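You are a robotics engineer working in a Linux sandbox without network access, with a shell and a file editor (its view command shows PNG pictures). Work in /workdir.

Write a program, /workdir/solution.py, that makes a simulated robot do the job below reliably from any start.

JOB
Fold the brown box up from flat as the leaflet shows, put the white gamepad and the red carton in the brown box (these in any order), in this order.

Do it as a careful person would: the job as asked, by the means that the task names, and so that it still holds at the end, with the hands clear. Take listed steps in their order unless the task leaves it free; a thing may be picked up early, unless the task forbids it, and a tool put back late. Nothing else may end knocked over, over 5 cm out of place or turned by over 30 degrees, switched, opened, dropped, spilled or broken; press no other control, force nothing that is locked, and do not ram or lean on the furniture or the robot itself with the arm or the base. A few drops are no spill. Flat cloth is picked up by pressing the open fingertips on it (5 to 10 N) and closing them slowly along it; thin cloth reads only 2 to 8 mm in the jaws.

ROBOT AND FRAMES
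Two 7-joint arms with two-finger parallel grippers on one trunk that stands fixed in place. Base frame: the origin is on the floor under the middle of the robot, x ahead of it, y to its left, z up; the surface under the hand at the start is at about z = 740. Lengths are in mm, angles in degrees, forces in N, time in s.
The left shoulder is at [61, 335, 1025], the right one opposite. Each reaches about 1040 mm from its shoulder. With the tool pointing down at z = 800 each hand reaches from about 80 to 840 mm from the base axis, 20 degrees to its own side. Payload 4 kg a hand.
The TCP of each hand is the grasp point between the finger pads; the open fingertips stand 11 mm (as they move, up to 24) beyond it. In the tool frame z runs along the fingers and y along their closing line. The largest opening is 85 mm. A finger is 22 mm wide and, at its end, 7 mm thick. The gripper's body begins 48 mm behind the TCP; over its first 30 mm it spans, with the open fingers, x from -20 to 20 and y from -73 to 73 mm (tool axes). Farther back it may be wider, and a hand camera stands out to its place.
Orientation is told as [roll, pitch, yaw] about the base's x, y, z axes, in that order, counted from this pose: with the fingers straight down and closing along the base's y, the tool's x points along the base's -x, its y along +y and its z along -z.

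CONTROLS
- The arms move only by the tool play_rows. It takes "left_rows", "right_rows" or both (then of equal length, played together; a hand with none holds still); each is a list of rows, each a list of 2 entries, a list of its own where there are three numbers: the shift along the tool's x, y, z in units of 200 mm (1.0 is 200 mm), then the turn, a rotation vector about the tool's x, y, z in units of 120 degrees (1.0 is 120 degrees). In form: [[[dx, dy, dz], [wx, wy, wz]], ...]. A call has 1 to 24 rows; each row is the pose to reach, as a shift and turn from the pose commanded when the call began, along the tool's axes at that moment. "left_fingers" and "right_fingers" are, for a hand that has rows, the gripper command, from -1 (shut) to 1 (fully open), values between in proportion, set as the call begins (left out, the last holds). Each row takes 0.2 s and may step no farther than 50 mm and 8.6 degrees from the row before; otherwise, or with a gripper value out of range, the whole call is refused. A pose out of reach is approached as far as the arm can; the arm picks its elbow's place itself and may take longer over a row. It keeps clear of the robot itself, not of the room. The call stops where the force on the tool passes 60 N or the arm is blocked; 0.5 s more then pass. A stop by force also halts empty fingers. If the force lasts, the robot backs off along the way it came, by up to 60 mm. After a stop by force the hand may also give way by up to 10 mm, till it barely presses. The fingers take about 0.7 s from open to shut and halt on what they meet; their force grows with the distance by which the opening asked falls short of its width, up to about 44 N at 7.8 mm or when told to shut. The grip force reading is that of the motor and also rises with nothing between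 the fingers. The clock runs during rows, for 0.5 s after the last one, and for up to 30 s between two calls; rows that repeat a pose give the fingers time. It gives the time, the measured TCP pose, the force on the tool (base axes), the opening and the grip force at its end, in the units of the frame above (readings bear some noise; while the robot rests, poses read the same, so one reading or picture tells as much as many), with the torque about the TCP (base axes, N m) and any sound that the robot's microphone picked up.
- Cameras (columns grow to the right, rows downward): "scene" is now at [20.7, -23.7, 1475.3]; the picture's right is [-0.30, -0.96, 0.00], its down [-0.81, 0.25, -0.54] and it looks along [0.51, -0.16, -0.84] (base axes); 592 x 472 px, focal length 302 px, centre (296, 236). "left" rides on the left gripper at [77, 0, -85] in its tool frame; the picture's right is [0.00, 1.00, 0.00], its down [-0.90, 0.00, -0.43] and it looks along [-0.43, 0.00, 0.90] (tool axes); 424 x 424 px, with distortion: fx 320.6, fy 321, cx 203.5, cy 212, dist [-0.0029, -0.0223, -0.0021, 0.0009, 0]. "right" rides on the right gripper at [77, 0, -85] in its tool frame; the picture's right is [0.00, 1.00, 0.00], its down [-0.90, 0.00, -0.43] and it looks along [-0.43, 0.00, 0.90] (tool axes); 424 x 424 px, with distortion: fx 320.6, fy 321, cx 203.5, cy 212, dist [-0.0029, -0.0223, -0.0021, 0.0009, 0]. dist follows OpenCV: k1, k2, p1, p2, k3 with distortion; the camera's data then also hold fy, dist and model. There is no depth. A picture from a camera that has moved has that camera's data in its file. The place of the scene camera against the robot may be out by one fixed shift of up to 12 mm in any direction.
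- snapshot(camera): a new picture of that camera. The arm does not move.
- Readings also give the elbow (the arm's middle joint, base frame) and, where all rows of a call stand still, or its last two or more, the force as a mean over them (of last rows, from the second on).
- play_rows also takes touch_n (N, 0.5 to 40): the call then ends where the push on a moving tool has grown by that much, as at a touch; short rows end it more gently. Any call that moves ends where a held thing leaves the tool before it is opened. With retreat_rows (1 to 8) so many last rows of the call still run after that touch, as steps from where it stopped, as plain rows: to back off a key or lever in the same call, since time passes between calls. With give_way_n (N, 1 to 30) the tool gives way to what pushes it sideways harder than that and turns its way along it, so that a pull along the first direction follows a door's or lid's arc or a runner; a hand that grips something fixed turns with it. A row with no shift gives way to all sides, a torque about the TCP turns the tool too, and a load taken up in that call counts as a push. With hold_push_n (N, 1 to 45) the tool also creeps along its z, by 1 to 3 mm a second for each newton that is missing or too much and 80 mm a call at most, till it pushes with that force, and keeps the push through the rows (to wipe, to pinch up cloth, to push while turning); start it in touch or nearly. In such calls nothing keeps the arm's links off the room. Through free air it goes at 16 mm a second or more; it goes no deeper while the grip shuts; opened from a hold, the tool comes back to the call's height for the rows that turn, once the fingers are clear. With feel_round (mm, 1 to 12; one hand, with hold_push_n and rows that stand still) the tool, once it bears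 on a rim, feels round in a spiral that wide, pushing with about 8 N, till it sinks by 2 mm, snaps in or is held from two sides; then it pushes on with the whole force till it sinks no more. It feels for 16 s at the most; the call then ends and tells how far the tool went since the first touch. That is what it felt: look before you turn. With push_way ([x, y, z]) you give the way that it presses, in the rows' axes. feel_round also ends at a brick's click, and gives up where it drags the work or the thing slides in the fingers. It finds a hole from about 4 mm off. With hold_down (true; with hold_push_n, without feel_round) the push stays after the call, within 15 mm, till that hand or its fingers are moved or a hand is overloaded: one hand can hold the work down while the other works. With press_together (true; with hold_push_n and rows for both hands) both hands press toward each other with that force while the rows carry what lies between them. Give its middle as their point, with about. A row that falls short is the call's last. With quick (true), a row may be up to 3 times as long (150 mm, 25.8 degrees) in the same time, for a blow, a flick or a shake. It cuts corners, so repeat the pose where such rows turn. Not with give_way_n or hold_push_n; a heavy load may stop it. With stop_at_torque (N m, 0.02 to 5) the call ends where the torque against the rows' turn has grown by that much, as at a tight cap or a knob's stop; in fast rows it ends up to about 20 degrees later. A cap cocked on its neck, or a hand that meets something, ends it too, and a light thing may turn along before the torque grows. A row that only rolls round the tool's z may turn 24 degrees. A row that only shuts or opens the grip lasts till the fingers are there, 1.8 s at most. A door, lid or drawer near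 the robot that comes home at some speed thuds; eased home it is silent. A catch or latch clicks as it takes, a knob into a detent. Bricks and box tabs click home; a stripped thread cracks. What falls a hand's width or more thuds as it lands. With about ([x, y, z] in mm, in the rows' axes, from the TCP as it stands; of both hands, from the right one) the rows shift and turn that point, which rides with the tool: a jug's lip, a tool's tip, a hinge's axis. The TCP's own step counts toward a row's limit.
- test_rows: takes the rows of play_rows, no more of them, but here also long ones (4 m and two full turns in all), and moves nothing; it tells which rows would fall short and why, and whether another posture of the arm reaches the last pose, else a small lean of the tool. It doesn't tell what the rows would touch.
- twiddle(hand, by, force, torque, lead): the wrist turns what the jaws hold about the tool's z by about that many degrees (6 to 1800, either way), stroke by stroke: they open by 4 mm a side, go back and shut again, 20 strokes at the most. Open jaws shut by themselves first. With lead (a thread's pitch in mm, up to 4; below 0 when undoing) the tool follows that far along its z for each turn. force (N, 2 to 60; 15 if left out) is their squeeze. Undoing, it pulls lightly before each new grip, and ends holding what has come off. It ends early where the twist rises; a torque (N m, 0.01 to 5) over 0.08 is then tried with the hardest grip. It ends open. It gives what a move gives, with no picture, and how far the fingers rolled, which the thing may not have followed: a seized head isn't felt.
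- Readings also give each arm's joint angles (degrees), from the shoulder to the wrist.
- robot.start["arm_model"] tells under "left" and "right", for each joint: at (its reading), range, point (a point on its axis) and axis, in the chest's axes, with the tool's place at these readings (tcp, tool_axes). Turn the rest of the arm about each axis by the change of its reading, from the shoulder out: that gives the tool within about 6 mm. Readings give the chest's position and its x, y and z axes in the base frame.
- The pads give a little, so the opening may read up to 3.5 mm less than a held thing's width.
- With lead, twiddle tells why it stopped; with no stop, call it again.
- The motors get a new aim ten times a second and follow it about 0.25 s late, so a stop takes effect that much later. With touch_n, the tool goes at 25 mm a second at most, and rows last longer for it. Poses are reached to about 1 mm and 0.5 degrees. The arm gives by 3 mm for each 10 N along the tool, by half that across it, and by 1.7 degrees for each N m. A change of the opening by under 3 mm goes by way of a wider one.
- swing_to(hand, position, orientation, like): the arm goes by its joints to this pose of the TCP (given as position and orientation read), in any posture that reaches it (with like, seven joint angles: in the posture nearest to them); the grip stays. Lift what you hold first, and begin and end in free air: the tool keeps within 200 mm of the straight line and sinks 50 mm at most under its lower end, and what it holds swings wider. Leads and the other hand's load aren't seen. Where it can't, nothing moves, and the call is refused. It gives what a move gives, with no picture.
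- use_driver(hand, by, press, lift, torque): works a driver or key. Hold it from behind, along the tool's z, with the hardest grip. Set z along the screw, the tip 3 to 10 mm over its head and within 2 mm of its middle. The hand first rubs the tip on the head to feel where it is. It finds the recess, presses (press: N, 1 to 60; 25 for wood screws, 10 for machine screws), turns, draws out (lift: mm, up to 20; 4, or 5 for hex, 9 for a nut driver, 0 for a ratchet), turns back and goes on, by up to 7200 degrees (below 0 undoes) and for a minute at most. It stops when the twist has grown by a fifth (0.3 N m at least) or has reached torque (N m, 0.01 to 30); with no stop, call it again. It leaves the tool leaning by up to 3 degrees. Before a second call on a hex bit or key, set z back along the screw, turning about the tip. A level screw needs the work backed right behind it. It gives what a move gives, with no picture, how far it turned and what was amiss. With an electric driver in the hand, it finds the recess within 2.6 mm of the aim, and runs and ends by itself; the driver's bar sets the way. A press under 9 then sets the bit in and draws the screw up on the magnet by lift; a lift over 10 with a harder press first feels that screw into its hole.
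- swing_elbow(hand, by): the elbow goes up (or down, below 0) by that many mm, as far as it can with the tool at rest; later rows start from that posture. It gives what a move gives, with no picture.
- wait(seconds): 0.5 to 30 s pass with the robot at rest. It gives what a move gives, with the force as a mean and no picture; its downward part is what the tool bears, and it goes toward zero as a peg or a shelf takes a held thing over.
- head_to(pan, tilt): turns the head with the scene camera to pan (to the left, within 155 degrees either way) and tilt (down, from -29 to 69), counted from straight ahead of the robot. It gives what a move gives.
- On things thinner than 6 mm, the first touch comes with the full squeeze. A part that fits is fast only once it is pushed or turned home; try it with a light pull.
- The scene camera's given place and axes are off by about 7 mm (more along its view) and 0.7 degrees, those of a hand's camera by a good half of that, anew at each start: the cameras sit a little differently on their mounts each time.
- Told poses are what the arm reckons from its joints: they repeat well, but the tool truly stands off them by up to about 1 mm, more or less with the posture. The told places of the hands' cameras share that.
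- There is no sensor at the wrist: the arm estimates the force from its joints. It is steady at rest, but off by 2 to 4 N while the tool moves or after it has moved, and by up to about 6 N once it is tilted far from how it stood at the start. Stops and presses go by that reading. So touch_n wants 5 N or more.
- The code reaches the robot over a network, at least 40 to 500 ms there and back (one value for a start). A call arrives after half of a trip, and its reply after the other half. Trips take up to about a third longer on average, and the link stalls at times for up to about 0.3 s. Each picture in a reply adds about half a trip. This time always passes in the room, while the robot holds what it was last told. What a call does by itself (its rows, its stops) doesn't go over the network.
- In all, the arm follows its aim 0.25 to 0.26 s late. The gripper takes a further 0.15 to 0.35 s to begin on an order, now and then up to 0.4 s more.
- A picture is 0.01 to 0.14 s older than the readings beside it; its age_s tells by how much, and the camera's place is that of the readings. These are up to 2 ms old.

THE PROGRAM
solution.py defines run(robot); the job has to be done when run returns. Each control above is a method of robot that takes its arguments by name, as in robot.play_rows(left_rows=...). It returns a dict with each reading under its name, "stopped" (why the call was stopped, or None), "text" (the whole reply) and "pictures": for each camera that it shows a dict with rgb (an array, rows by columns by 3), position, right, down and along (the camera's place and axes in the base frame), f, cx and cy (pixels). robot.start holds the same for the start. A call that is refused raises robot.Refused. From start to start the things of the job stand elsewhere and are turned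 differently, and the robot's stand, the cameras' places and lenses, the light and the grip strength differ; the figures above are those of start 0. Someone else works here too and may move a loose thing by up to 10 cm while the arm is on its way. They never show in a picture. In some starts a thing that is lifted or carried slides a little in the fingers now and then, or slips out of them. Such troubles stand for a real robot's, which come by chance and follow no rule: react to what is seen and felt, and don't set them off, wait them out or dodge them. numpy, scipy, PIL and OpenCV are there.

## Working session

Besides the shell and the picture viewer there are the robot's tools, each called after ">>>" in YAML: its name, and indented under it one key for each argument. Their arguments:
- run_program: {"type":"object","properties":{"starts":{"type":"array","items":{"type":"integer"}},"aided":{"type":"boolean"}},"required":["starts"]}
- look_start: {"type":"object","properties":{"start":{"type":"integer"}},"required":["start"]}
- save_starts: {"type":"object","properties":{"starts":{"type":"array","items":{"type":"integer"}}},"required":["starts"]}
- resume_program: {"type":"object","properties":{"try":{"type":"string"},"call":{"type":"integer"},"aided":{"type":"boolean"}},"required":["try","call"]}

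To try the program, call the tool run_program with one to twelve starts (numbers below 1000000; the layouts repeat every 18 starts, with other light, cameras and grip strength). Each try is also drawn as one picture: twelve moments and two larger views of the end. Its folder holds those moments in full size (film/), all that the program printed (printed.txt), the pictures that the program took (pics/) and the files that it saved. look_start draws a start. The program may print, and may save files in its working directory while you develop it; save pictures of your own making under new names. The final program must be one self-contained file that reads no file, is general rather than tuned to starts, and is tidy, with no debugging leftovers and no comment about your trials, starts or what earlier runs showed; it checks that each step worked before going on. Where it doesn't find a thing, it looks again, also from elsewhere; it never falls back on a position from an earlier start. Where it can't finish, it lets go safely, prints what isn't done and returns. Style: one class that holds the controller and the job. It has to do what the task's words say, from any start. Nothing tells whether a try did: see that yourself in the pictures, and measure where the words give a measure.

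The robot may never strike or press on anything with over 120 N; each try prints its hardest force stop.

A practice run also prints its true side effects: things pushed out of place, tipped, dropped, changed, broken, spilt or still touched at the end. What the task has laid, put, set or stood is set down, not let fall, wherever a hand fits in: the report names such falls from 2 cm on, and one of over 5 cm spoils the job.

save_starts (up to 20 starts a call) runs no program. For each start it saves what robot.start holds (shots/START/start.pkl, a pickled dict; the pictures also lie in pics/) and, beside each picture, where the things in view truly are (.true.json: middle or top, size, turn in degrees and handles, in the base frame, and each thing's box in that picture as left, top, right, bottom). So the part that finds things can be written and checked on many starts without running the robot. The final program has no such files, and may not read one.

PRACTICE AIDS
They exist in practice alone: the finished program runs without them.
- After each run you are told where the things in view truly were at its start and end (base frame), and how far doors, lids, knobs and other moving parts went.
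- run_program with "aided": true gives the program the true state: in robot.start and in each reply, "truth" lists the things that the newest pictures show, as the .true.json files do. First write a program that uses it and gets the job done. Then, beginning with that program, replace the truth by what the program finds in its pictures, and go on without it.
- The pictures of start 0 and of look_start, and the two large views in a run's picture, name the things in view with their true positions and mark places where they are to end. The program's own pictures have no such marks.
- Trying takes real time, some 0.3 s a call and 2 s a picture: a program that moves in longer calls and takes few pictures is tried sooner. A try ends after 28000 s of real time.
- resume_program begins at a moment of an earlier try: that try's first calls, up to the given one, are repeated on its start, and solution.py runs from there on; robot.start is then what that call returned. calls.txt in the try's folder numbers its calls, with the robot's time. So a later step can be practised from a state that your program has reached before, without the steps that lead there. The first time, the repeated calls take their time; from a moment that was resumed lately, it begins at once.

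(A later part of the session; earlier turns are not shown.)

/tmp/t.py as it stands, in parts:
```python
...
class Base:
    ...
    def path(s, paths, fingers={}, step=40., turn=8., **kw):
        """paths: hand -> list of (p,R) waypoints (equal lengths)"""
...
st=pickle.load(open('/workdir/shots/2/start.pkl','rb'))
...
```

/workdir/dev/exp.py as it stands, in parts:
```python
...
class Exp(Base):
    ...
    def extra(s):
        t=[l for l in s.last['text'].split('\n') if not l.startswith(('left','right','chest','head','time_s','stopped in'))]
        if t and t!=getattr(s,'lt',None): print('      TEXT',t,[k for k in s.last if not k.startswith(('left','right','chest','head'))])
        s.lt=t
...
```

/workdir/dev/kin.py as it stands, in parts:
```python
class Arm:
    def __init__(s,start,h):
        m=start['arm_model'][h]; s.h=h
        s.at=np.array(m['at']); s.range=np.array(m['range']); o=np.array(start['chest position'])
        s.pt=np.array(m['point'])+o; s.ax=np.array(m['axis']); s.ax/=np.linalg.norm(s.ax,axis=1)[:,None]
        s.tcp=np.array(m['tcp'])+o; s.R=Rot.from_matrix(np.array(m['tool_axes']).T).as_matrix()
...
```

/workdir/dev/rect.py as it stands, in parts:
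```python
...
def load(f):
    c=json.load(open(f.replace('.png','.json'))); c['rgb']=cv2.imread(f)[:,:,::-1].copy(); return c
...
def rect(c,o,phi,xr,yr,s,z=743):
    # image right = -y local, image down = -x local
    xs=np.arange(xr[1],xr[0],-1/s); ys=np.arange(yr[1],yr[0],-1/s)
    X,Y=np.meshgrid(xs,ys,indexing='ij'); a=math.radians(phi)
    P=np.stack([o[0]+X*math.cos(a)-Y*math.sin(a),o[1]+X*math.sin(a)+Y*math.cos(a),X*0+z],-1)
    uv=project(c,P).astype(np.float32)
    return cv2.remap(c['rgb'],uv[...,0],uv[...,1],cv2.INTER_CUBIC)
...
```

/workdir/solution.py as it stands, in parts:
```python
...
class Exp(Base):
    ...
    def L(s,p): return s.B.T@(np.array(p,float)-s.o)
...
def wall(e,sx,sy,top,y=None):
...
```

View /workdir/pics/m.png

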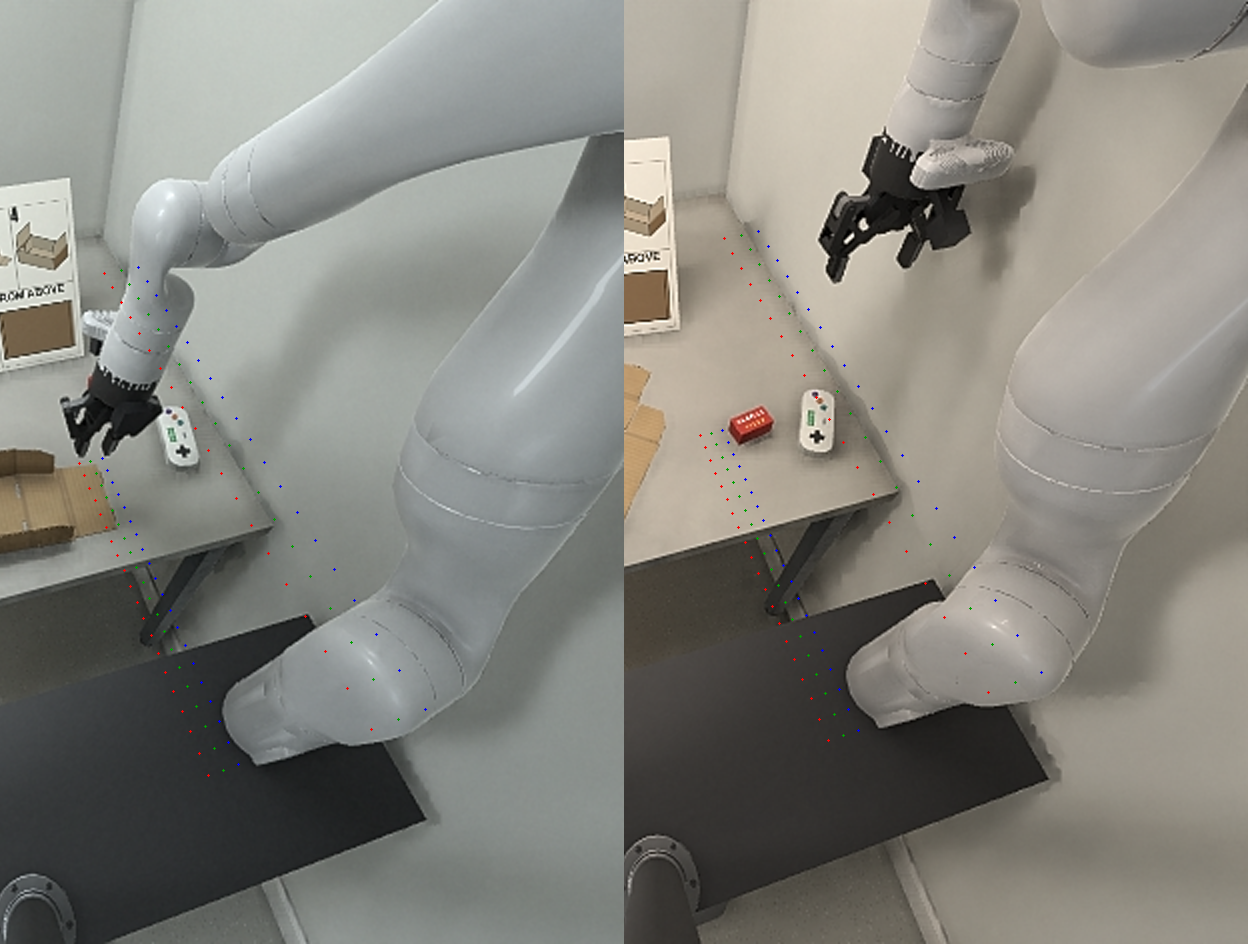

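```bash
cd /workdir; python3 - <<'E'
import sys,pickle; sys.path.insert(0,'dev')
from rect import *
s=pickle.load(open('shots/2/start.pkl','rb'))
for h in ('left','right'):
    m=s['arm_model'][h]; print(h,m['range'])
out=[]
for k in (11,15,9,4,7,3):
    c=load(f'shots/{k}/pics/000_scene.png')
    im=rect(c,(0,0),0,(250,1050),(-650,450),0.38,740)
    for x in range(300,1001,100):
        for y in range(-600,401,100): cv2.circle(im,(int((450-y)*.38),int((1050-x)*.38)),1,(0,0,255),-1)
        cv2.putText(im,str(x),(0,int((1050-x)*.38)+4),0,0.35,(0,0,255))
    cv2.putText(im,str(k),(380,290),0,0.7,(255,0,255),2); out.append(im)
cv2.imwrite('pics/m.png',np.vstack([np.hstack(out[:3]),np.hstack(out[3:])])[:,:,::-1])
E
```

```text
left [[-175.0, 175.0], [-126.0, 126.0], [-175.0, 175.0], [2.0, 145.0], [-175.0, 175.0], [-117.0, 117.0], [-175.0, 175.0]]
right [[-175.0, 175.0], [-126.0, 126.0], [-175.0, 175.0], [2.0, 145.0], [-175.0, 175.0], [-117.0, 117.0], [-175.0, 175.0]]
```

View /workdir/pics/m.png

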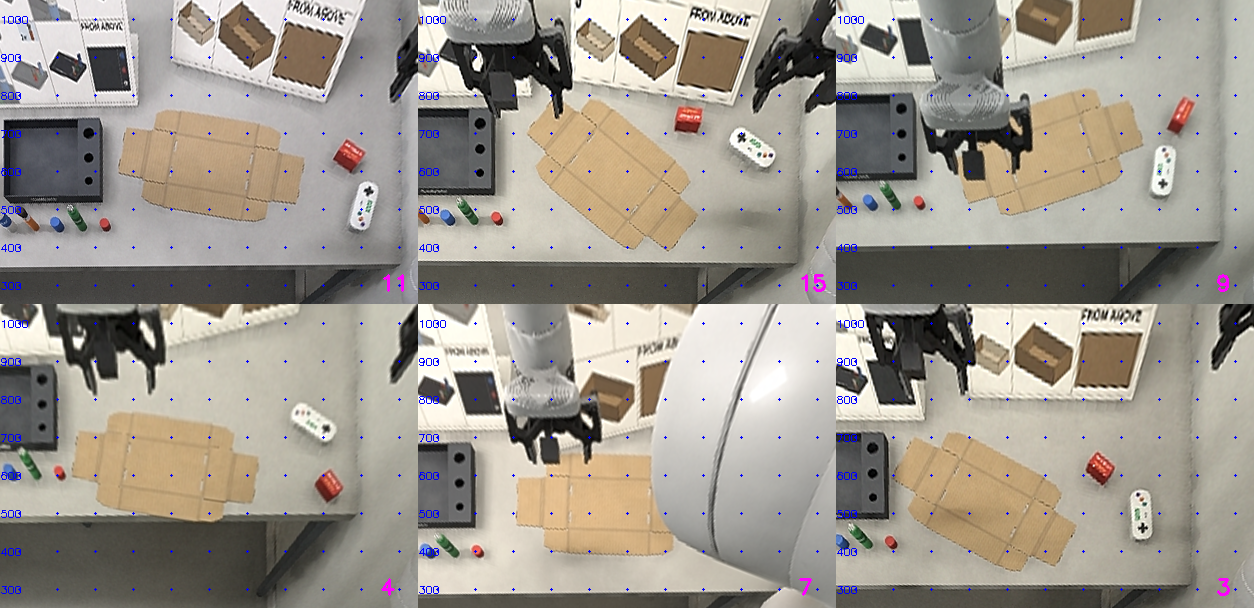

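```bash
cd /workdir; cat > dev/p0_head.py <<'E'
"""Fold the flat brown box up, then put the red carton and the white gamepad into it.

Box frame: the origin is on the table under the middle of the base, x runs across the box (away
from the robot) and y along it (to the left). A side is +1 or -1: sx picks a long wall, sy picks
an end of the box, and also the hand on that side (+1 is the left one).

An aim is a hand's pose as six numbers: the place of the shut fingertips, the heading of the hand
camera (degrees from straight ahead) and the level part of the unit vector from tips to wrist.
"""
import math

import cv2
import numpy as np
from scipy.optimize import least_squares
from scipy.spatial.transform import Rotation

HANDS = {1: "left", -1: "right"}
TABLE = 740.0
TIP = 24.2          # shut fingertips beyond the TCP
PAD_X, PAD_Y = 11.0, 7.0    # half width and thickness of a fingertip

CARD = 2.5
HINGE_Z = 1.3
HALF_X, HALF_Y = 66.5, 108.3    # hinges of the long walls and of the end walls
EAR_Y = 104.8                   # hinges of the ears
WALL, OUTER, STRIP, INNER = 61.5, 63.0, 6.7, 58.5

ITEMS = {"red carton": (60.0, 34.0, 31.0), "white gamepad": (125.0, 52.0, 24.0)}


def cos(degrees):
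    return math.cos(math.radians(degrees))


def sin(degrees):
    return math.sin(math.radians(degrees))


def turn(degrees):
    """Rotation about the vertical."""
    return np.array([[cos(degrees), -sin(degrees), 0], [sin(degrees), cos(degrees), 0], [0, 0, 1]])


def wrap(degrees, period=360.0):
    return (degrees + period / 2) % period - period / 2


def tilt(lean):
    """The least rotation that takes the vertical to the unit vector with this level part."""
    size = math.hypot(*lean)
    scale = math.asin(size) / size if size > 1e-9 else 1.0
    return Rotation.from_rotvec([-lean[1] * scale, lean[0] * scale, 0]).as_matrix()


def tool_pose(aim):
    """TCP position and tool axes of an aim."""
    axes = tilt(aim[4:]) @ turn(aim[3]) @ np.diag([1.0, -1.0, -1.0])
    return aim[:3] - TIP * axes[:, 2], axes


def end_point(rise, roll, along, off=0.0):
    """(distance from the box's middle, height) of a point on an end's inner wall."""
    return (HALF_Y + OUTER * cos(rise) + STRIP * cos(rise + roll / 2)
            + along * cos(rise + roll) + off * sin(rise + roll),
            HINGE_Z + OUTER * sin(rise) + STRIP * sin(rise + roll / 2)
            + along * sin(rise + roll) - off * cos(rise + roll))

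E
cat > dev/p2_move.py <<'E'

class BoxJob:
    """The controller and the job."""

    def __init__(self, robot):
        self.robot = robot
        self.reading = robot.start
        self.aim = {side: np.zeros(6) for side in HANDS}
        self.holder = None
        self.box = None
        self.items = {}
        chest = np.array(robot.start["chest position"])
        self.shoulder = {side: chest + robot.start["arm_model"][hand]["point"][1]
                         for side, hand in HANDS.items()}

    # ------------------------------------------------------------------ moving

    def read(self, side, name):
        return np.array(self.reading[f"{HANDS[side]}_{name}"], float)

    def measured(self, side):
        """The aim at which a hand is read to stand."""
        axes = Rotation.from_euler("xyz", self.read(side, "orientation"), degrees=True).as_matrix()
        axes = axes @ np.diag([-1.0, 1.0, -1.0])
        lean = -axes[:2, 2]
        ahead = tilt(lean).T @ axes[:, 0]
        heading = self.aim[side][3]
        heading += wrap(math.degrees(math.atan2(ahead[1], ahead[0])) - heading)
        return np.r_[self.read(side, "position") + TIP * axes[:, 2], heading, lean]

    def play(self, side, aims, width=None, step=40.0, **options):
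        """Moves a hand through aims in straight lines; returns why it was stopped, if it was."""
        path = [self.aim[side]]
        for aim in aims:
            change = aim - path[-1]
            angle = abs(change[3]) + 65 * np.linalg.norm(change[4:])
            count = max(1, math.ceil(max(np.linalg.norm(change[:3]) / step, angle / 8) - 1e-6))
            path += [aim - change * (1 - k / count) for k in range(1, count + 1)]
        path = path[1:]
        if width is not None:
            options[f"{HANDS[side]}_fingers"] = float(np.clip(width / 42.5 - 1, -1, 1))
        for first in range(0, len(path), 24):
            part = path[first:first + 24]
            origin, axes = tool_pose(self.aim[side])
            options[f"{HANDS[side]}_rows"] = [
                [(axes.T @ (place - origin) / 200).tolist(),
                 (Rotation.from_matrix(axes.T @ frame).as_rotvec(degrees=True) / 120).tolist()]
                for place, frame in map(tool_pose, part)]
            self.reading = self.robot.play_rows(**options)
            if self.reading["stopped"]:
                self.aim[side] = self.measured(side)
                return self.reading["stopped"]
            self.aim[side] = part[-1]
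        return None

    def wait(self, seconds):
        self.reading = self.robot.wait(seconds=seconds)

    def settle(self, side, aim):
        """In free air: makes good what a hand stands off its aim."""
        for _ in range(3):
            error = self.measured(side) - aim
            if np.linalg.norm(error[:3]) < 2.5 and abs(error[3]) < 1.5 and np.linalg.norm(error[4:]) < 0.03:
                return True
            self.aim[side] = self.measured(side)
            self.play(side, [aim, aim])
        return False

    def travel(self, side, aim, width=None, clear=115.0):
        """Goes up to a clear height over the table, across, and down to an aim in free air."""
        up, over = self.aim[side].copy(), aim.copy()
        up[2] = max(up[2], TABLE + clear)
        over[2] = max(over[2], TABLE + clear)
        self.play(side, [up, over, aim], width)
        return self.settle(side, aim)

    def reach(self, side, tips, heading, lean=(0.0, 0.0)):
        """An aim, leant as far as it takes to keep the wrist in easy reach and between the shoulders."""
        hand, shoulder = 334.0, self.shoulder[side]
        wrist = tips[:2] + hand * np.asarray(lean)
        wrist[1] = side * min(side * wrist[1], max(side * shoulder[1], side * tips[1] - 15))
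        for _ in range(2):
            rise = tips[2] + math.sqrt(hand ** 2 - np.sum((wrist - tips[:2]) ** 2)) - shoulder[2]
            out = wrist - shoulder[:2]
            span = np.linalg.norm(out)
            wanted = np.clip(math.hypot(span, rise), 280.0, 718.0)
            wrist = shoulder[:2] + out / span * math.sqrt(wanted ** 2 - rise ** 2)
        return np.r_[tips, heading, (wrist - tips[:2]) / hand]

    def world(self, point):
        return turn(self.box[2]) @ np.asarray(point, float) + [self.box[0], self.box[1], TABLE]

    def local(self, point):
        return turn(-self.box[2]) @ (np.asarray(point[:3]) - [self.box[0], self.box[1], TABLE])

    def at(self, side, point, heading=0.0, lean=0.0):
        """An aim given in the box frame; lean is in degrees towards the hand's own end."""
        towards = turn(self.box[2])[:2, 1] * side * sin(lean)
        return self.reach(side, self.world(point), self.box[2] + heading, towards)

    def inward(self, side, sx, points):
        """A heading (box frame) that keeps the camera over the box while the tips pass these points."""
        if sx < 0:
            return 0.0
        bearings = []
        for point in points:
            out = self.world(point) - self.shoulder[side]
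            bearings.append(math.degrees(math.atan2(out[1], out[0])) - self.box[2])
        left, right = min(180.0, min(bearings) + 162), max(-180.0, max(bearings) - 162)
        own, other = (left, right) if side > 0 else (right, left)
        return own if 180 - abs(own) < 3 * (180 - abs(other)) else other

    def take_posture(self, side):
        """Swings an arm to the posture with the elbow up and the wrist in the middle of its range."""
        aim = np.array([450.0, side * 220.0, TABLE + 240, 0, 0, 0])
        self.reading = self.robot.swing_to(hand=HANDS[side], position=tool_pose(aim)[0].tolist(),
                                           orientation=[0, 0, 180], like=[15, 15, 0, 95, 0, 70, -15])
        self.aim[side] = aim
        return self.settle(side, aim)

E
cat > dev/p4_fold.py <<'E'
    # ----------------------------------------------------------------- folding

    def press(self, side, x, y, force, brace=0.0):
        """Holds the base down with shut fingers, braced (N, along x) against a push to come."""
        above = self.at(side, (x, y, 12), lean=22)
        if self.holder == side:
            self.let_go()
            self.play(side, [above])
        else:
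            self.withdraw()
            self.travel(side, above, 0)
        self.holder = side
        wanted = turn(self.box[2]) @ [-brace, 0, force]
        aim = above - [0, 0, 15, 0, 0, 0]
        for _ in range(4):
            if self.play(side, [aim, aim], step=6):
                return False
            missing = wanted - self.read(side, "contact_force")
            if np.abs(missing).max() < 4:
                break
            aim = aim - np.r_[missing / [2.0, 2.0, 2.8], 0, 0, 0]
        return abs(self.local(self.measured(side))[2] - CARD) < 5

    def let_go(self):
        """Takes the holding hand's push away without dragging the box."""
        side, self.holder = self.holder, None
        eased = np.r_[self.measured(side)[:3], self.aim[side][3:]]
        self.play(side, [eased + [0, 0, 2, 0, 0, 0], eased + [0, 0, 12, 0, 0, 0]], step=10)

    def withdraw(self):
        """Takes the holding hand, if there is one, out to its own end."""
        side = self.holder
        if side:
            self.let_go()
            self.travel(side, self.lookout(side), clear=150)

    def lookout(self, side):
        return self.at(side, (10, side * 120, 210))

    def hold(self, side, x, y, force, brace=0.0):
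        """Holds the box down at a place, and checks with the other hand's camera that it is there."""
        for _ in range(3):
            if self.holder != side:
                self.withdraw()
            down = self.press(side, x, y, force, brace)
            self.survey(-side)
            if down and np.abs(self.local(self.measured(side))[:2] - [x, y]).max() < 7:
                return
            self.withdraw()
        raise RuntimeError("could not hold the box down")

    def meet_edge(self, side, sx, edge, y, heading):
        """Sets shut fingers against the cut edge of flat card at x = sx * edge.

        Returns the tips' distance from the middle line and their height, or None."""
        def at(x, z):
            return self.at(side, (sx * x, y, z), heading)

        self.travel(side, at(edge - 2, 12), 0)
        if not self.play(side, [at(edge - 2, -5)], step=3, touch_n=5):
            return None
        height = self.local(self.measured(side))[2] - 1.8
        outside = edge + PAD_X + 7
        self.play(side, [at(edge - 2, height + 6), at(outside, height + 6)] + [at(outside, height)] * 2, step=10)
        if not self.play(side, [at(edge + PAD_X - 9, height)], step=2, touch_n=5):
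            return None
        return abs(self.local(self.measured(side))[0]), height

    def fold_wall(self, sx, side, y, attempt):
        """Lifts a long wall by its edge, then bends it far over, so that it springs back upright."""
        self.hold(-side, -sx * 35, -side * 45, 42, sx * 5)
        heading = self.inward(side, sx, [(sx * 150, y, 0), (sx * 20, y, 0)])

        def at(x, z, y=y):
            return self.at(side, (sx * x, y, z), heading)

        if self.angles["wall", sx] < 9:
            met = self.meet_edge(side, sx, HALF_X + WALL, y, heading)
            if met is None:
                return
            radius = WALL - 9
            arc = [at(met[0] - WALL + radius * cos(a), met[1] + radius * sin(a)) for a in (0, 0, 8, 18, 28, 38, 50)]
            if self.play(side, arc + [at(146, 45)]):
                return
            self.play(side, [at(146, 6)], step=20)
        else:
            self.travel(side, at(146, 6), 0)
        clear = side * max(side * y, 42)
        sweep = [at(HALF_X + PAD_X + 57 * cos(a), 57 * sin(a) - 10) for a in (16, 28, 42, 56, 70)]
        sweep += [at(HALF_X + PAD_X + 48 * cos(a) + HINGE_Z * sin(a), HINGE_Z + 48 * sin(a) - HINGE_Z * cos(a), clear)
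                  for a in (85, 100, 115, 130, 145, 157)]
        if self.play(side, sweep, step=15):
            return
        if self.read(side, "contact_force")[2] > 4:
            self.wait(10)
        self.play(side, sweep[:2:-1], step=20)

    def fold_ear(self, sx, sy):
        """Swings an ear round, nearly on to its wall, while the holding hand keeps the wall from tipping in."""
        self.hold(-sy, sx * 48, -sy * 50, 36)
        points = [(sx * (HALF_X - 48 * sin(a)), sy * (EAR_Y + 48 * cos(a)), 26) for a in range(-62, 150, 15)]
        heading = self.inward(sy, sx, points)
        arc = [self.at(sy, point, heading) for point in points]
        self.travel(sy, arc[0], 0)
        if not self.play(sy, arc):
            self.wait(3)
            self.play(sy, arc[:-8:-1])

    def raise_end(self, sy, sx):
        """Lifts an end flap upright by its side edge."""
        self.hold(-sy, 0, -sy * 12, 42, sx * 6)
        along = 22
        start = end_point(0, 0, along)[0]
        heading = self.inward(sy, sx, [(sx * 75, sy * start, 0), (sx * 75, sy * HALF_Y, 0)])
        met = self.meet_edge(sy, sx, 61.5, sy * start, heading)
        if met is None:
            return

        def at(a, out):
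            u, z = end_point(a, 0, along - 4 * min(1, a / 30), 3 * sin(a))
            return self.at(sy, (sx * (met[0] + out), sy * u, z - HINGE_Z + met[1]), heading)

        if not self.play(sy, [at(a, -6) for a in (0, 0, 6, 15, 27, 40, 53, 66, 78, 86, 86, 86, 86, 70, 55)]):
            self.play(sy, [at(55, 12)])

    def roll_end(self, sy):
        """Pushes an end upright, rolls its inner wall over the ears and pinches the tabs home."""
        self.hold(-sy, 0, -sy * 12, 36)

        def at(u, z, width=0.0):
            """Puts the tip of the inner finger's pad at (u, z)."""
            short = TIP + 33 - math.sqrt(57.5 ** 2 - (width / 2 - 5.5) ** 2)
            return self.at(sy, (0, sy * (u + width / 2), z - short))

        rise = min(self.angles["end", sy], 50)
        push = []
        for a in np.linspace(rise - 6, 90, 7):
            u, z = end_point(a, 0, INNER)
            push.append(at(u + PAD_Y + 1, max(z - 22, 7)))
        outside = push[0] + np.r_[turn(self.box[2])[:, 1] * sy * 6, 0, 0, 0]
        self.travel(sy, outside, 0, clear=150)
        if self.play(sy, push, step=15):
            return False
        self.play(sy, [at(*end_point(90, roll, 41, off), 50) for roll, off in ((45, 6), (45, 6), (45, 6), (70, 4))], 50, step=8)
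        for roll in (120, 140, 155, 168, 178):
            u, z = end_point(90, roll, 42, HINGE_Z)
            width = HALF_Y + 3 - u
            arc = [at(*end_point(90, a, 42, HINGE_Z), 50) for a in (90, 105) if roll == 120]
            self.play(sy, arc + [at(u, z, width)] * 3, max(width, 50 * (roll == 120)), step=6)
        self.play(sy, [at(u + 1, z, 9)] * 3, 5)
        self.play(sy, [self.aim[sy]], 40)

    def fold_box(self):
        for sx in (-1, 1):
            for attempt in range(4):
                if self.angles["wall", sx] > 75:
                    break
                side = min(HANDS, key=lambda s: abs(np.linalg.norm(self.world((sx * 140, s * 25, 0))[:2] - self.shoulder[s][:2]) - 450))
                self.fold_wall(sx, side, side * 25, attempt)
                self.survey(side)
            else:
                raise RuntimeError("wall")
        for sy in (-self.holder, self.holder):
            for sx in (1, -1):
                for attempt in range(3):
                    if self.angles["ear", sx, sy] > 80:
                        break
                    self.fold_ear(sx, sy)
                    self.survey(sy)
                else:
                    raise RuntimeError("ear")
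        for sy in (-self.holder, self.holder):
            for attempt in range(4):
                if self.angles["end", sy] > 15:
                    break
                self.raise_end(sy, -1)
                self.survey(sy)
            else:
                raise RuntimeError("end")
            for attempt in range(2):
                self.roll_end(sy)
                self.survey(sy)
                if self.angles["end", sy] > 84:
                    break
            else:
                raise RuntimeError("roll")
        self.withdraw()

E
cat > dev/aid.py <<'E'

import pickle, traceback
np.set_printoptions(precision=1, suppress=True, linewidth=200)
class Dev(BoxJob):
    VERB=True; TRUTH=True; n=0
    def tr(self, r):
        T=self.__dict__.setdefault('T',{})
        for t in r.get('truth',[]): T[t['name']]=t
        b=T.get('brown box')
        if not b: return None,{}
        box=np.array([*b['centre'][:2],b['yaw']%180-90]); A={}
        for n,t in T.items():
            if 'now' in t and 'brown' in n:
                l=turn(-box[2])@(np.array(t['pivot'])-[box[0],box[1],0]); sx=int(np.sign(l[0])); sy=int(np.sign(l[1]))
                k=self.__dict__.setdefault('K',{}).setdefault(n,('wall',sx) if n.endswith(('front wall','back wall')) else ('ear',sx,sy) if 'ear' in n else ('end',sy) if 'outer' in n else ('top',sy) if 'top' in n else ('in',sy))
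                A[k]=t['now']
        return box,A
    def fmt(self,A):
        g=lambda *k: f"{A.get(k,0):.0f}"
        return f"F{g('wall',1)} N{g('wall',-1)} L[{g('ear',1,1)} {g('ear',-1,1)}|{g('end',1)} {g('top',1)} {g('in',1)}] R[{g('ear',1,-1)} {g('ear',-1,-1)}|{g('end',-1)} {g('top',-1)} {g('in',-1)}]"
    def log(self,side,tag):
        r=self.reading; box,A=self.tr(r)
        ex=[l[:90] for l in r['text'].split('\n') if not l.startswith(('left_','right_','chest','head','time_s','stops so','hardest')) and 'changed by as' not in l]
        if self.VERB or ex:
            m=self.measured(side); B=turn(-self.box[2]) if self.box is not None else np.eye(3)
            print(f"{r['time_s']:.0f} {tag} {HANDS[side][0]}",self.local(m) if self.box is not None else m[:3],f"e{np.linalg.norm((m-self.aim[side])[:3]):.1f} F{B@self.read(side,'contact_force')} w{self.read(side,'grip_width')} q7 {self.read(side,'joint angles')[6]:.0f} el{self.read(side,'elbow')[1]:.0f}",self.fmt(A) if A else '',(box-self.box) if box is not None and self.box is not None else '',*ex)
    def play(self,side,*a,**k):
        r=super().play(side,*a,**k); st=traceback.extract_stack(limit=3); self.side=side
        self.log(side,st[1].name); return r
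    def wait(self,s):
        super().wait(s); self.log(self.side,'wait')
    def keep(self,cam,r):
        self.n+=1; box,A=self.tr(r)
        pickle.dump(dict(cam=cam,pic=r['pictures'][cam],box=box,angles=A,T=self.T,prior=self.box,read={k:v for k,v in self.reading.items() if k not in('pictures','truth','arm_model')},aim=dict(self.aim),holder=self.holder),open(f'look_{self.n:02d}.pkl','wb'))
        return box,A
    def survey(self,side):
        if np.abs(self.aim[side]-self.lookout(side)).max()>25: self.travel(side,self.lookout(side),clear=150)
        r=self.robot.snapshot(camera=HANDS[side]); self.box,A=self.keep(HANDS[side],r); self.angles.update(A)
        print('  LOOK',self.n,self.box,self.fmt(A))
    def begin(self):
        import collections; self.angles=collections.defaultdict(float)
        if self.reading['time_s']<1:
            for s in (1,-1): self.take_posture(s)
        else:
            for s in HANDS: self.aim[s]=self.measured(s)
        self.tr(self.reading); self.box,A=self.keep('scene',self.robot.snapshot(camera='scene')); self.angles.update(A)
E
cat > dev/mk.sh <<'E'
#!/bin/bash
cd /workdir; cat dev/p?_*.py dev/aid.py - > solution.py; python3 -m py_compile solution.py
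E
dev/mk.sh <<'E'
def run(robot):
    e=Dev(robot); e.begin()
    for s in HANDS: e.survey(s)
    try: e.fold_box()
    except RuntimeError as x: print('FAIL',x)
    print(' '*2500+'end')
E
```

```text
(no output)
```

>>> run_program:
  starts: [2]
  aided: true

```text
start 2: the program ran to its end; ended at 205 s after 101 calls; force stops 0; side effects: return box is still touched; picture: runs/025_start2/film.png
truly, at the start (base frame, mm): brown box middle [434.0, -15.0, 741.0], turned -87.0 degrees; white gamepad middle [491.0, -409.0, 752.0], turned -12.0 degrees; brown box inside top [438.0, -14.0, 743.0], turned -87.0 degrees; red carton middle [642.0, -335.0, 755.0], turned -66.0 degrees; brown box right inner wall middle [445.0, -224.0, 741.0], turned to 0.0 degrees (shut 90.0, open 0.0); brown box back wall middle [532.0, -10.0, 741.0], turned to 0.0 degrees (shut 90.0, open 0.0); brown box left outer wall middle [427.0, 125.0, 741.0], turned to 0.0 degrees (shut 90.0, open 0.0); brown box left back ear middle [524.0, 125.0, 741.0], turned to 0.0 degrees (shut 90.0, open 0.0); brown box right wall top middle [443.0, -189.0, 741.0], turned to 0.0 degrees (shut 90.0, open 0.0); brown box left wall top middle [425.0, 160.0, 741.0], turned to 0.0 degrees (shut 90.0, open 0.0); brown box front wall middle [336.0, -20.0, 741.0], turned to 0.0 degrees (shut 90.0, open 0.0); brown box left front ear middle [331.0, 115.0, 741.0], turned to 0.0 degrees (shut 90.0, open 0.0); brown box left inner wall middle [424.0, 194.0, 741.0], turned to 0.0 degrees (shut 90.0, open 0.0); brown box right outer wall middle [441.0, -154.0, 741.0], turned to 0.0 degrees (shut 90.0, open 0.0); brown box right front ear middle [344.0, -154.0, 741.0], turned to 0.0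 degrees (shut 90.0, open 0.0); brown box right back ear middle [538.0, -144.0, 741.0], turned to 0.0 degrees (shut 90.0, open 0.0)
truly, at the end (base frame, mm): brown box middle [487.0, -17.0, 741.0], turned -94.0 degrees; white gamepad middle [491.0, -409.0, 752.0], turned -12.0 degrees; brown box inside top [491.0, -17.0, 743.0], turned -94.0 degrees; red carton middle [642.0, -335.0, 755.0], turned -66.0 degrees; brown box right outer wall middle [478.0, -156.0, 742.0], turned to 0.0 degrees (shut 90.0, open 0.0); brown box back wall middle [585.0, -23.0, 742.0], turned to 0.1 degrees (shut 90.0, open 0.0); brown box right back ear middle [575.0, -158.0, 742.0], turned to 0.0 degrees (shut 90.0, open 0.0); brown box right wall top middle [476.0, -191.0, 742.0], turned to -0.0 degrees (shut 90.0, open 0.0); brown box front wall middle [389.0, -10.0, 742.0], turned to 0.1 degrees (shut 90.0, open 0.0); brown box right front ear middle [382.0, -145.0, 742.0], turned to 0.1 degrees (shut 90.0, open 0.0); brown box right inner wall middle [473.0, -225.0, 742.0], turned to -0.0 degrees (shut 90.0, open 0.0); brown box left outer wall middle [497.0, 123.0, 742.0], turned to 0.0 degrees (shut 90.0, open 0.0); brown box left back ear middle [593.0, 112.0, 742.0], turned to 0.0 degrees (shut 90.0, open 0.0); brown box left front ear middle [400.0, 124.0, 742.0], turned to 0.1 degrees (shut 90.0, open 0.0); brown box left wall top middle [499.0, 158.0, 742.0], turned to 0.0 degrees (shut 90.0, open 0.0); brown box left inner wall middle [501.0, 192.0, 742.0], turned to -0.0 degrees (shut 90.0, open 0.0)
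truly, parts that move: brown box right inner wall turns from 90 (shut) to 0 (open) degrees: 0 at the start, 0 to 0 on the way, -0 at the end; brown box back wall turns from 90 (shut) to 0 (open) degrees: 0 at the start, 0 to 0.1 on the way, 0.1 at the end; brown box left outer wall turns from 90 (shut) to 0 (open) degrees: 0 at the start, 0 to 0 on the way, 0 at the end; brown box left back ear turns from 90 (shut) to 0 (open) degrees: 0 at the start, 0 to 0 on the way, 0 at the end; brown box right wall top turns from 90 (shut) to 0 (open) degrees: 0 at the start, 0 to 0 on the way, -0 at the end; brown box left wall top turns from 90 (shut) to 0 (open) degrees: 0 at the start, 0 to 0 on the way, 0 at the end; brown box front wall turns from 90 (shut) to 0 (open) degrees: 0 at the start, 0 to 0.2 on the way, 0.1 at the end; brown box left front ear turns from 90 (shut) to 0 (open) degrees: 0 at the start, 0 to 0.1 on the way, 0.1 at the end
                                                                                                                                                                                                                                                                                                                                                                                                                                                                                                                                                                                                                                                                                                                                                                                                                                                                                                                                                                                                                                                                                                                                                                                                                                                                                                                                                                                                                                                                                                   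                                                                                                                                                                                                                                                                                                                                                                                                                                                                                                                                                                                                                                                                                                                                                                                                                                                                                                                                                                                                                                                                                             end
```

```bash
cd /workdir; sed 's/ L\[0 0|0 -*0 -*0\]//; s/ R\[0 0|0 -*0 -*0\]//' runs/025_start2/printed.txt | cut -c1-170 | head -n 27
```

```text
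19 travel l [ 10.3 119.9 209.8] e0.4 F[0.7 1.7 1.1] w85.2 q7 -34 el258 F0 N0 [0. 0. 0.] left joints allow a turn about the tool's z of: [270.0, -200.0]
  LOOK 2 [434. -15.   3.] F0 N0
21 travel r [   9.8 -119.6  210.2] e0.5 F[-0.5 -2.5 -0.1] w85.2 q7 -24 el-269 F0 N0 [0. 0. 0.] right joints allow a turn about the tool's z of: [210.0, -260.0]
  LOOK 3 [434. -15.   3.] F0 N0
25 travel r [ 34.5 -45.   11.5] e0.7 F[-1.4 -0.3  1.1] w0.0 q7 4 el-292 F0 N0 [0. 0. 0.] right joints allow a turn about the tool's z of: [220.0, -250.0]
27 press r [ 34.9 -44.8   2.9] e5.9 F[-4.9 -2.1 14.6] w0.0 q7 5 el-293 F0 N0 L[0 -0|0 -0 -0] [0. 0. 0.] right joints allow a turn about the tool's z of: [220.0, -250.0]
28 press r [ 35.  -44.8   2.5] e16.2 F[-2.3 -1.1 30.3] w0.0 q7 6 el-298 F0 N0 L[0 -0|0 -0 -0] [0. 0. 0.] right joints allow a turn about the tool's z of: [220.0, -250.0]
30 press r [ 35.  -44.8   2.6] e21.4 F[ 0.2 -0.9 36.8] w0.0 q7 6 el-300 F0 N0 L[0 -0|0 -0 -0] [0. 0. 0.] right joints allow a turn about the tool's z of: [220.0, -250.0]
31 press r [ 34.9 -44.8   2.5] e24.0 F[ 2.6 -0.6 40.2] w0.0 q7 7 el-301 F0 N0 L[0 -0|0 -0 -0] [0. 0. 0.] right joints allow a turn about the tool's z of: [220.0, -250.0]
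  LOOK 4 [434. -15.   3.] F0 N0 L[0 -0|0 -0 -0]
36 travel l [-126.6   24.9   12.1] e0.6 F[-0.5  0.8  0.8] w0.0 q7 -59 el136 F0 N0 L[0 -0|0 -0 -0] [0. 0. 0.] left joints allow a turn about the tool's z of: [290.0, -180.
38 meet_edge l [-126.8   24.8    2.7] e0.0 F[-0.7  0.2  2.7] w0.0 q7 -59 el129 F0 N-0 [0. 1. 0.] left joints allow a turn about the tool's z of: [290.0, -180.0]
40 meet_edge l [-145.7   25.7    0.2] e1.0 F[0.4 0.2 1.1] w0.0 q7 -61 el124 F0 N-0 [0. 1. 0.] left joints allow a turn about the tool's z of: [300.0, -170.0]
42 meet_edge l [-138.4   25.5    0.3] e0.0 F[-0.1 -0.5  0.7] w0.0 q7 -60 el126 F0 N-0 [ 3.  1. -1.] left joints allow a turn about the tool's z of: [300.0, -180.0]
44 fold_wall l [-146.    25.2   45.6] e0.6 F[-1.1 -0.5 -0.4] w0.0 q7 -61 el155 F0 N0 [11.  0. -2.] left joints allow a turn about the tool's z of: [300.0, -160.0]
46 fold_wall l [-146.3   24.7    5.4] e0.7 F[0.1 0.7 0.9] w0.0 q7 -61 el128 F0 N0 [11.  0. -2.] left joints allow a turn about the tool's z of: [300.0, -170.0]
49 fold_wall l [-33.5  41.9  21.2] e0.3 F[-0.8  0.4  0.8] w0.0 q7 -48 el163 F0 N0 [11.  0. -2.] left joints allow a turn about the tool's z of: [280.0, -190.0]
52 fold_wall l [-110.2   25.1   37.4] e0.9 F[-0.  -0.9  1. ] w0.0 q7 -57 el152 F0 N0 [11.  0. -2.] left joints allow a turn about the tool's z of: [290.0, -180.0]
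55 travel l [  9.9 121.4 209.4] e1.5 F[-0.5 -0.6  0.4] w0.0 q7 -34 el258 F0 N0 [11.  0. -2.] left joints allow a turn about the tool's z of: [270.0, -200.0]
  LOOK 5 [445. -15.   1.] F0 N0
57 let_go r [ 37.8 -42.2  39.7] e25.9 F[ 1.   1.5 -2.1] w0.0 q7 4 el-298 F0 N-0 [0. 0. 0.] right joints allow a turn about the tool's z of: [210.0, -250.0]
59 press r [ 46.7 -43.1  35.8] e26.6 F[-3.   1.2  0. ] w0.0 q7 3 el-297 F0 N-0 [0. 0. 0.] right joints allow a turn about the tool's z of: [210.0, -250.0]
60 press r [ 46.3 -42.9  20.1] e25.8 F[-0.5 -0.9  1.1] w0.0 q7 4 el-297 F0 N-0 [0. 0. 0.] right joints allow a turn about the tool's z of: [210.0, -250.0]
62 press r [ 44.1 -43.3   5.5] e26.0 F[-0.8  0.   0. ] w0.0 q7 5 el-298 F0 N-0 [0. 0. 0.] right joints allow a turn about the tool's z of: [220.0, -250.0]
64 press r [ 44.4 -43.3   3. ] e38.7 F[-2.9 -4.6 23.9] w0.0 q7 5 el-301 F0 N-0 [0. 1. 0.] right joints allow a turn about the tool's z of: [220.0, -250.0]
65 press r [ 44.4 -43.2   2.8] e46.2 F[-2.4 -2.4 35.6] w0.0 q7 6 el-305 F0 N-0 [0. 1. 0.] right joints allow a turn about the tool's z of: [220.0, -250.0]
  LOOK 6 [445. -14.   1.] F0 N-0
```

```bash
cd /workdir; python3 - <<'E'
s=open('dev/p4_fold.py').read()
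a=s.index("        aim = above - [0, 0, 15"); b=s.index("    def withdraw")
s=s[:a]+'''        aim = above - [0, 0, 19, 0, 0, 0]
        for _ in range(3):
            if self.play(side, [aim, aim], step=6):
                return False
            missing = wanted - self.read(side, "contact_force")
            if np.abs(missing).max() < 4:
                break
            aim = aim - np.r_[np.clip(missing / 1.7, -16, 16), 0, 0, 0]
        down = (-tool_pose(aim)[1][2]).tolist()
        stopped = self.play(side, [self.aim[side]] * 2, hold_push_n=force, hold_down=True, push_way=down)
        return not stopped and abs(self.local(self.measured(side))[2] - CARD) < 5

    def let_go(self):
        """Takes the holding hand's push away without dragging the box."""
        side, self.holder = self.holder, None
        eased = np.r_[self.measured(side)[:3], self.aim[side][3:]]
        lifted = eased + [0, 0, 14, 0, 0, 0]
        self.play(side, [eased, lifted], step=10)
        self.settle(side, lifted)

'''+s[b:]
open('dev/p4_fold.py','w').write(s)
s=open('dev/p2_move.py').read().replace("+ 162","+ 172").replace("- 162","- 172")
open('dev/p2_move.py','w').write(s)
s=open('dev/aid.py').read().replace("('left_','right_',","('left','right',").replace('''g=lambda *k: f"{A.get(k,0):.0f}"''','''g=lambda *k: round(A.get(k,0))''').replace('''{g('in',-1)}]"''','''{g('in',-1)}]".replace(' L[0 0|0 0 0]','').replace(' R[0 0|0 0 0]','')''')
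open('dev/aid.py','w').write(s)
E
cat > dev/run_fold.py <<'E'
def run(robot):
    import sys
    out=sys.stdout; sys.stdout=open('log.txt','w',buffering=1)
    res='OK'
    try:
        e=Dev(robot); e.begin()
        for s in HANDS: e.survey(s)
        e.fold_box()
    except Exception as x:
        traceback.print_exc(file=sys.stdout); res='FAIL '+repr(x)
    sys.stdout=out; print(res)
E
dev/mk.sh < dev/run_fold.py
```

```text
(no output)
```

>>> run_program:
  starts: [2]
  aided: true

```text
start 2: the program ran to its end; ended at 243 s after 106 calls; force stops 3, the hardest at 71 N; side effects: none; picture: runs/026_start2/film.png
truly, at the start (base frame, mm): brown box middle [434.0, -15.0, 741.0], turned -87.0 degrees; white gamepad middle [491.0, -409.0, 752.0], turned -12.0 degrees; brown box inside top [438.0, -14.0, 743.0], turned -87.0 degrees; red carton middle [642.0, -335.0, 755.0], turned -66.0 degrees; brown box right inner wall middle [445.0, -224.0, 741.0], turned to 0.0 degrees (shut 90.0, open 0.0); brown box back wall middle [532.0, -10.0, 741.0], turned to 0.0 degrees (shut 90.0, open 0.0); brown box left outer wall middle [427.0, 125.0, 741.0], turned to 0.0 degrees (shut 90.0, open 0.0); brown box left back ear middle [524.0, 125.0, 741.0], turned to 0.0 degrees (shut 90.0, open 0.0); brown box right wall top middle [443.0, -189.0, 741.0], turned to 0.0 degrees (shut 90.0, open 0.0); brown box left wall top middle [425.0, 160.0, 741.0], turned to 0.0 degrees (shut 90.0, open 0.0); brown box front wall middle [336.0, -20.0, 741.0], turned to 0.0 degrees (shut 90.0, open 0.0); brown box left front ear middle [331.0, 115.0, 741.0], turned to 0.0 degrees (shut 90.0, open 0.0); brown box left inner wall middle [424.0, 194.0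, 741.0], turned to 0.0 degrees (shut 90.0, open 0.0); brown box right outer wall middle [441.0, -154.0, 741.0], turned to 0.0 degrees (shut 90.0, open 0.0); brown box right front ear middle [344.0, -154.0, 741.0], turned to 0.0 degrees (shut 90.0, open 0.0); brown box right back ear middle [538.0, -144.0, 741.0], turned to 0.0 degrees (shut 90.0, open 0.0)
truly, at the end (base frame, mm): brown box middle [445.0, -22.0, 742.0], turned -93.0 degrees; white gamepad middle [491.0, -409.0, 752.0], turned -12.0 degrees; brown box inside top [449.0, -22.0, 743.0], turned -93.0 degrees; red carton middle [642.0, -335.0, 755.0], turned -66.0 degrees; brown box right back ear middle [478.0, -136.0, 773.0], turned to 75.9 degrees (shut 90.0, open 0.0); brown box right front ear middle [399.0, -123.0, 775.0], turned to 92.4 degrees (shut 90.0, open 0.0); brown box left front ear middle [372.0, 115.0, 770.0], turned to -18.9 degrees (shut 90.0, open 0.0); brown box left back ear middle [526.0, 108.0, 771.0], turned to -11.0 degrees (shut 90.0, open 0.0); brown box left outer wall middle [453.0, 118.0, 742.0], turned to -0.0 degrees (shut 90.0, open 0.0); brown box right outer wall middle [437.0, -162.0, 742.0], turned to 0.7 degrees (shut 90.0, open 0.0); brown box left wall top middle [454.0, 153.0, 742.0], turned to 0.2 degrees (shut 90.0, open 0.0); brown box right wall top middle [435.0, -197.0, 742.0], turned to 0.1 degrees (shut 90.0, open 0.0); brown box back wall middle [513.0, -26.0, 773.0], turned to 86.7 degrees (shut 90.0, open 0.0); brown box front wall middle [375.0, -18.0, 773.0], turned to 82.8 degrees (shut 90.0, open 0.0); brown box left inner wall middle [456.0, 187.0, 742.0], turned to 0.1 degrees (shut 90.0, open 0.0); brown box right inner wall middle [434.0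, -231.0, 743.0], turned to 0.0 degrees (shut 90.0, open 0.0)
truly, parts that move: brown box right inner wall turns from 90 (shut) to 0 (open) degrees: 0 at the start, 0 to 0 on the way, 0 at the end; brown box back wall turns from 90 (shut) to 0 (open) degrees: 0 at the start, 0 to 145.5 on the way, 86.7 at the end; brown box left outer wall turns from 90 (shut) to 0 (open) degrees: 0 at the start, 0 to 0.3 on the way, -0 at the end; brown box left back ear turns from 90 (shut) to 0 (open) degrees: 0 at the start, -25.2 to 0.1 on the way, -11 at the end; brown box right wall top turns from 90 (shut) to 0 (open) degrees: 0 at the start, 0 to 0.1 on the way, 0.1 at the end; brown box left wall top turns from 90 (shut) to 0 (open) degrees: 0 at the start, -0.2 to 0.2 on the way, 0.2 at the end; brown box front wall turns from 90 (shut) to 0 (open) degrees: 0 at the start, 0 to 149.5 on the way, 82.8 at the end; brown box left front ear turns from 90 (shut) to 0 (open) degrees: 0 at the start, -38.8 to 0 on the way, -18.9 at the end
FAIL RuntimeError('could not hold the box down')
```

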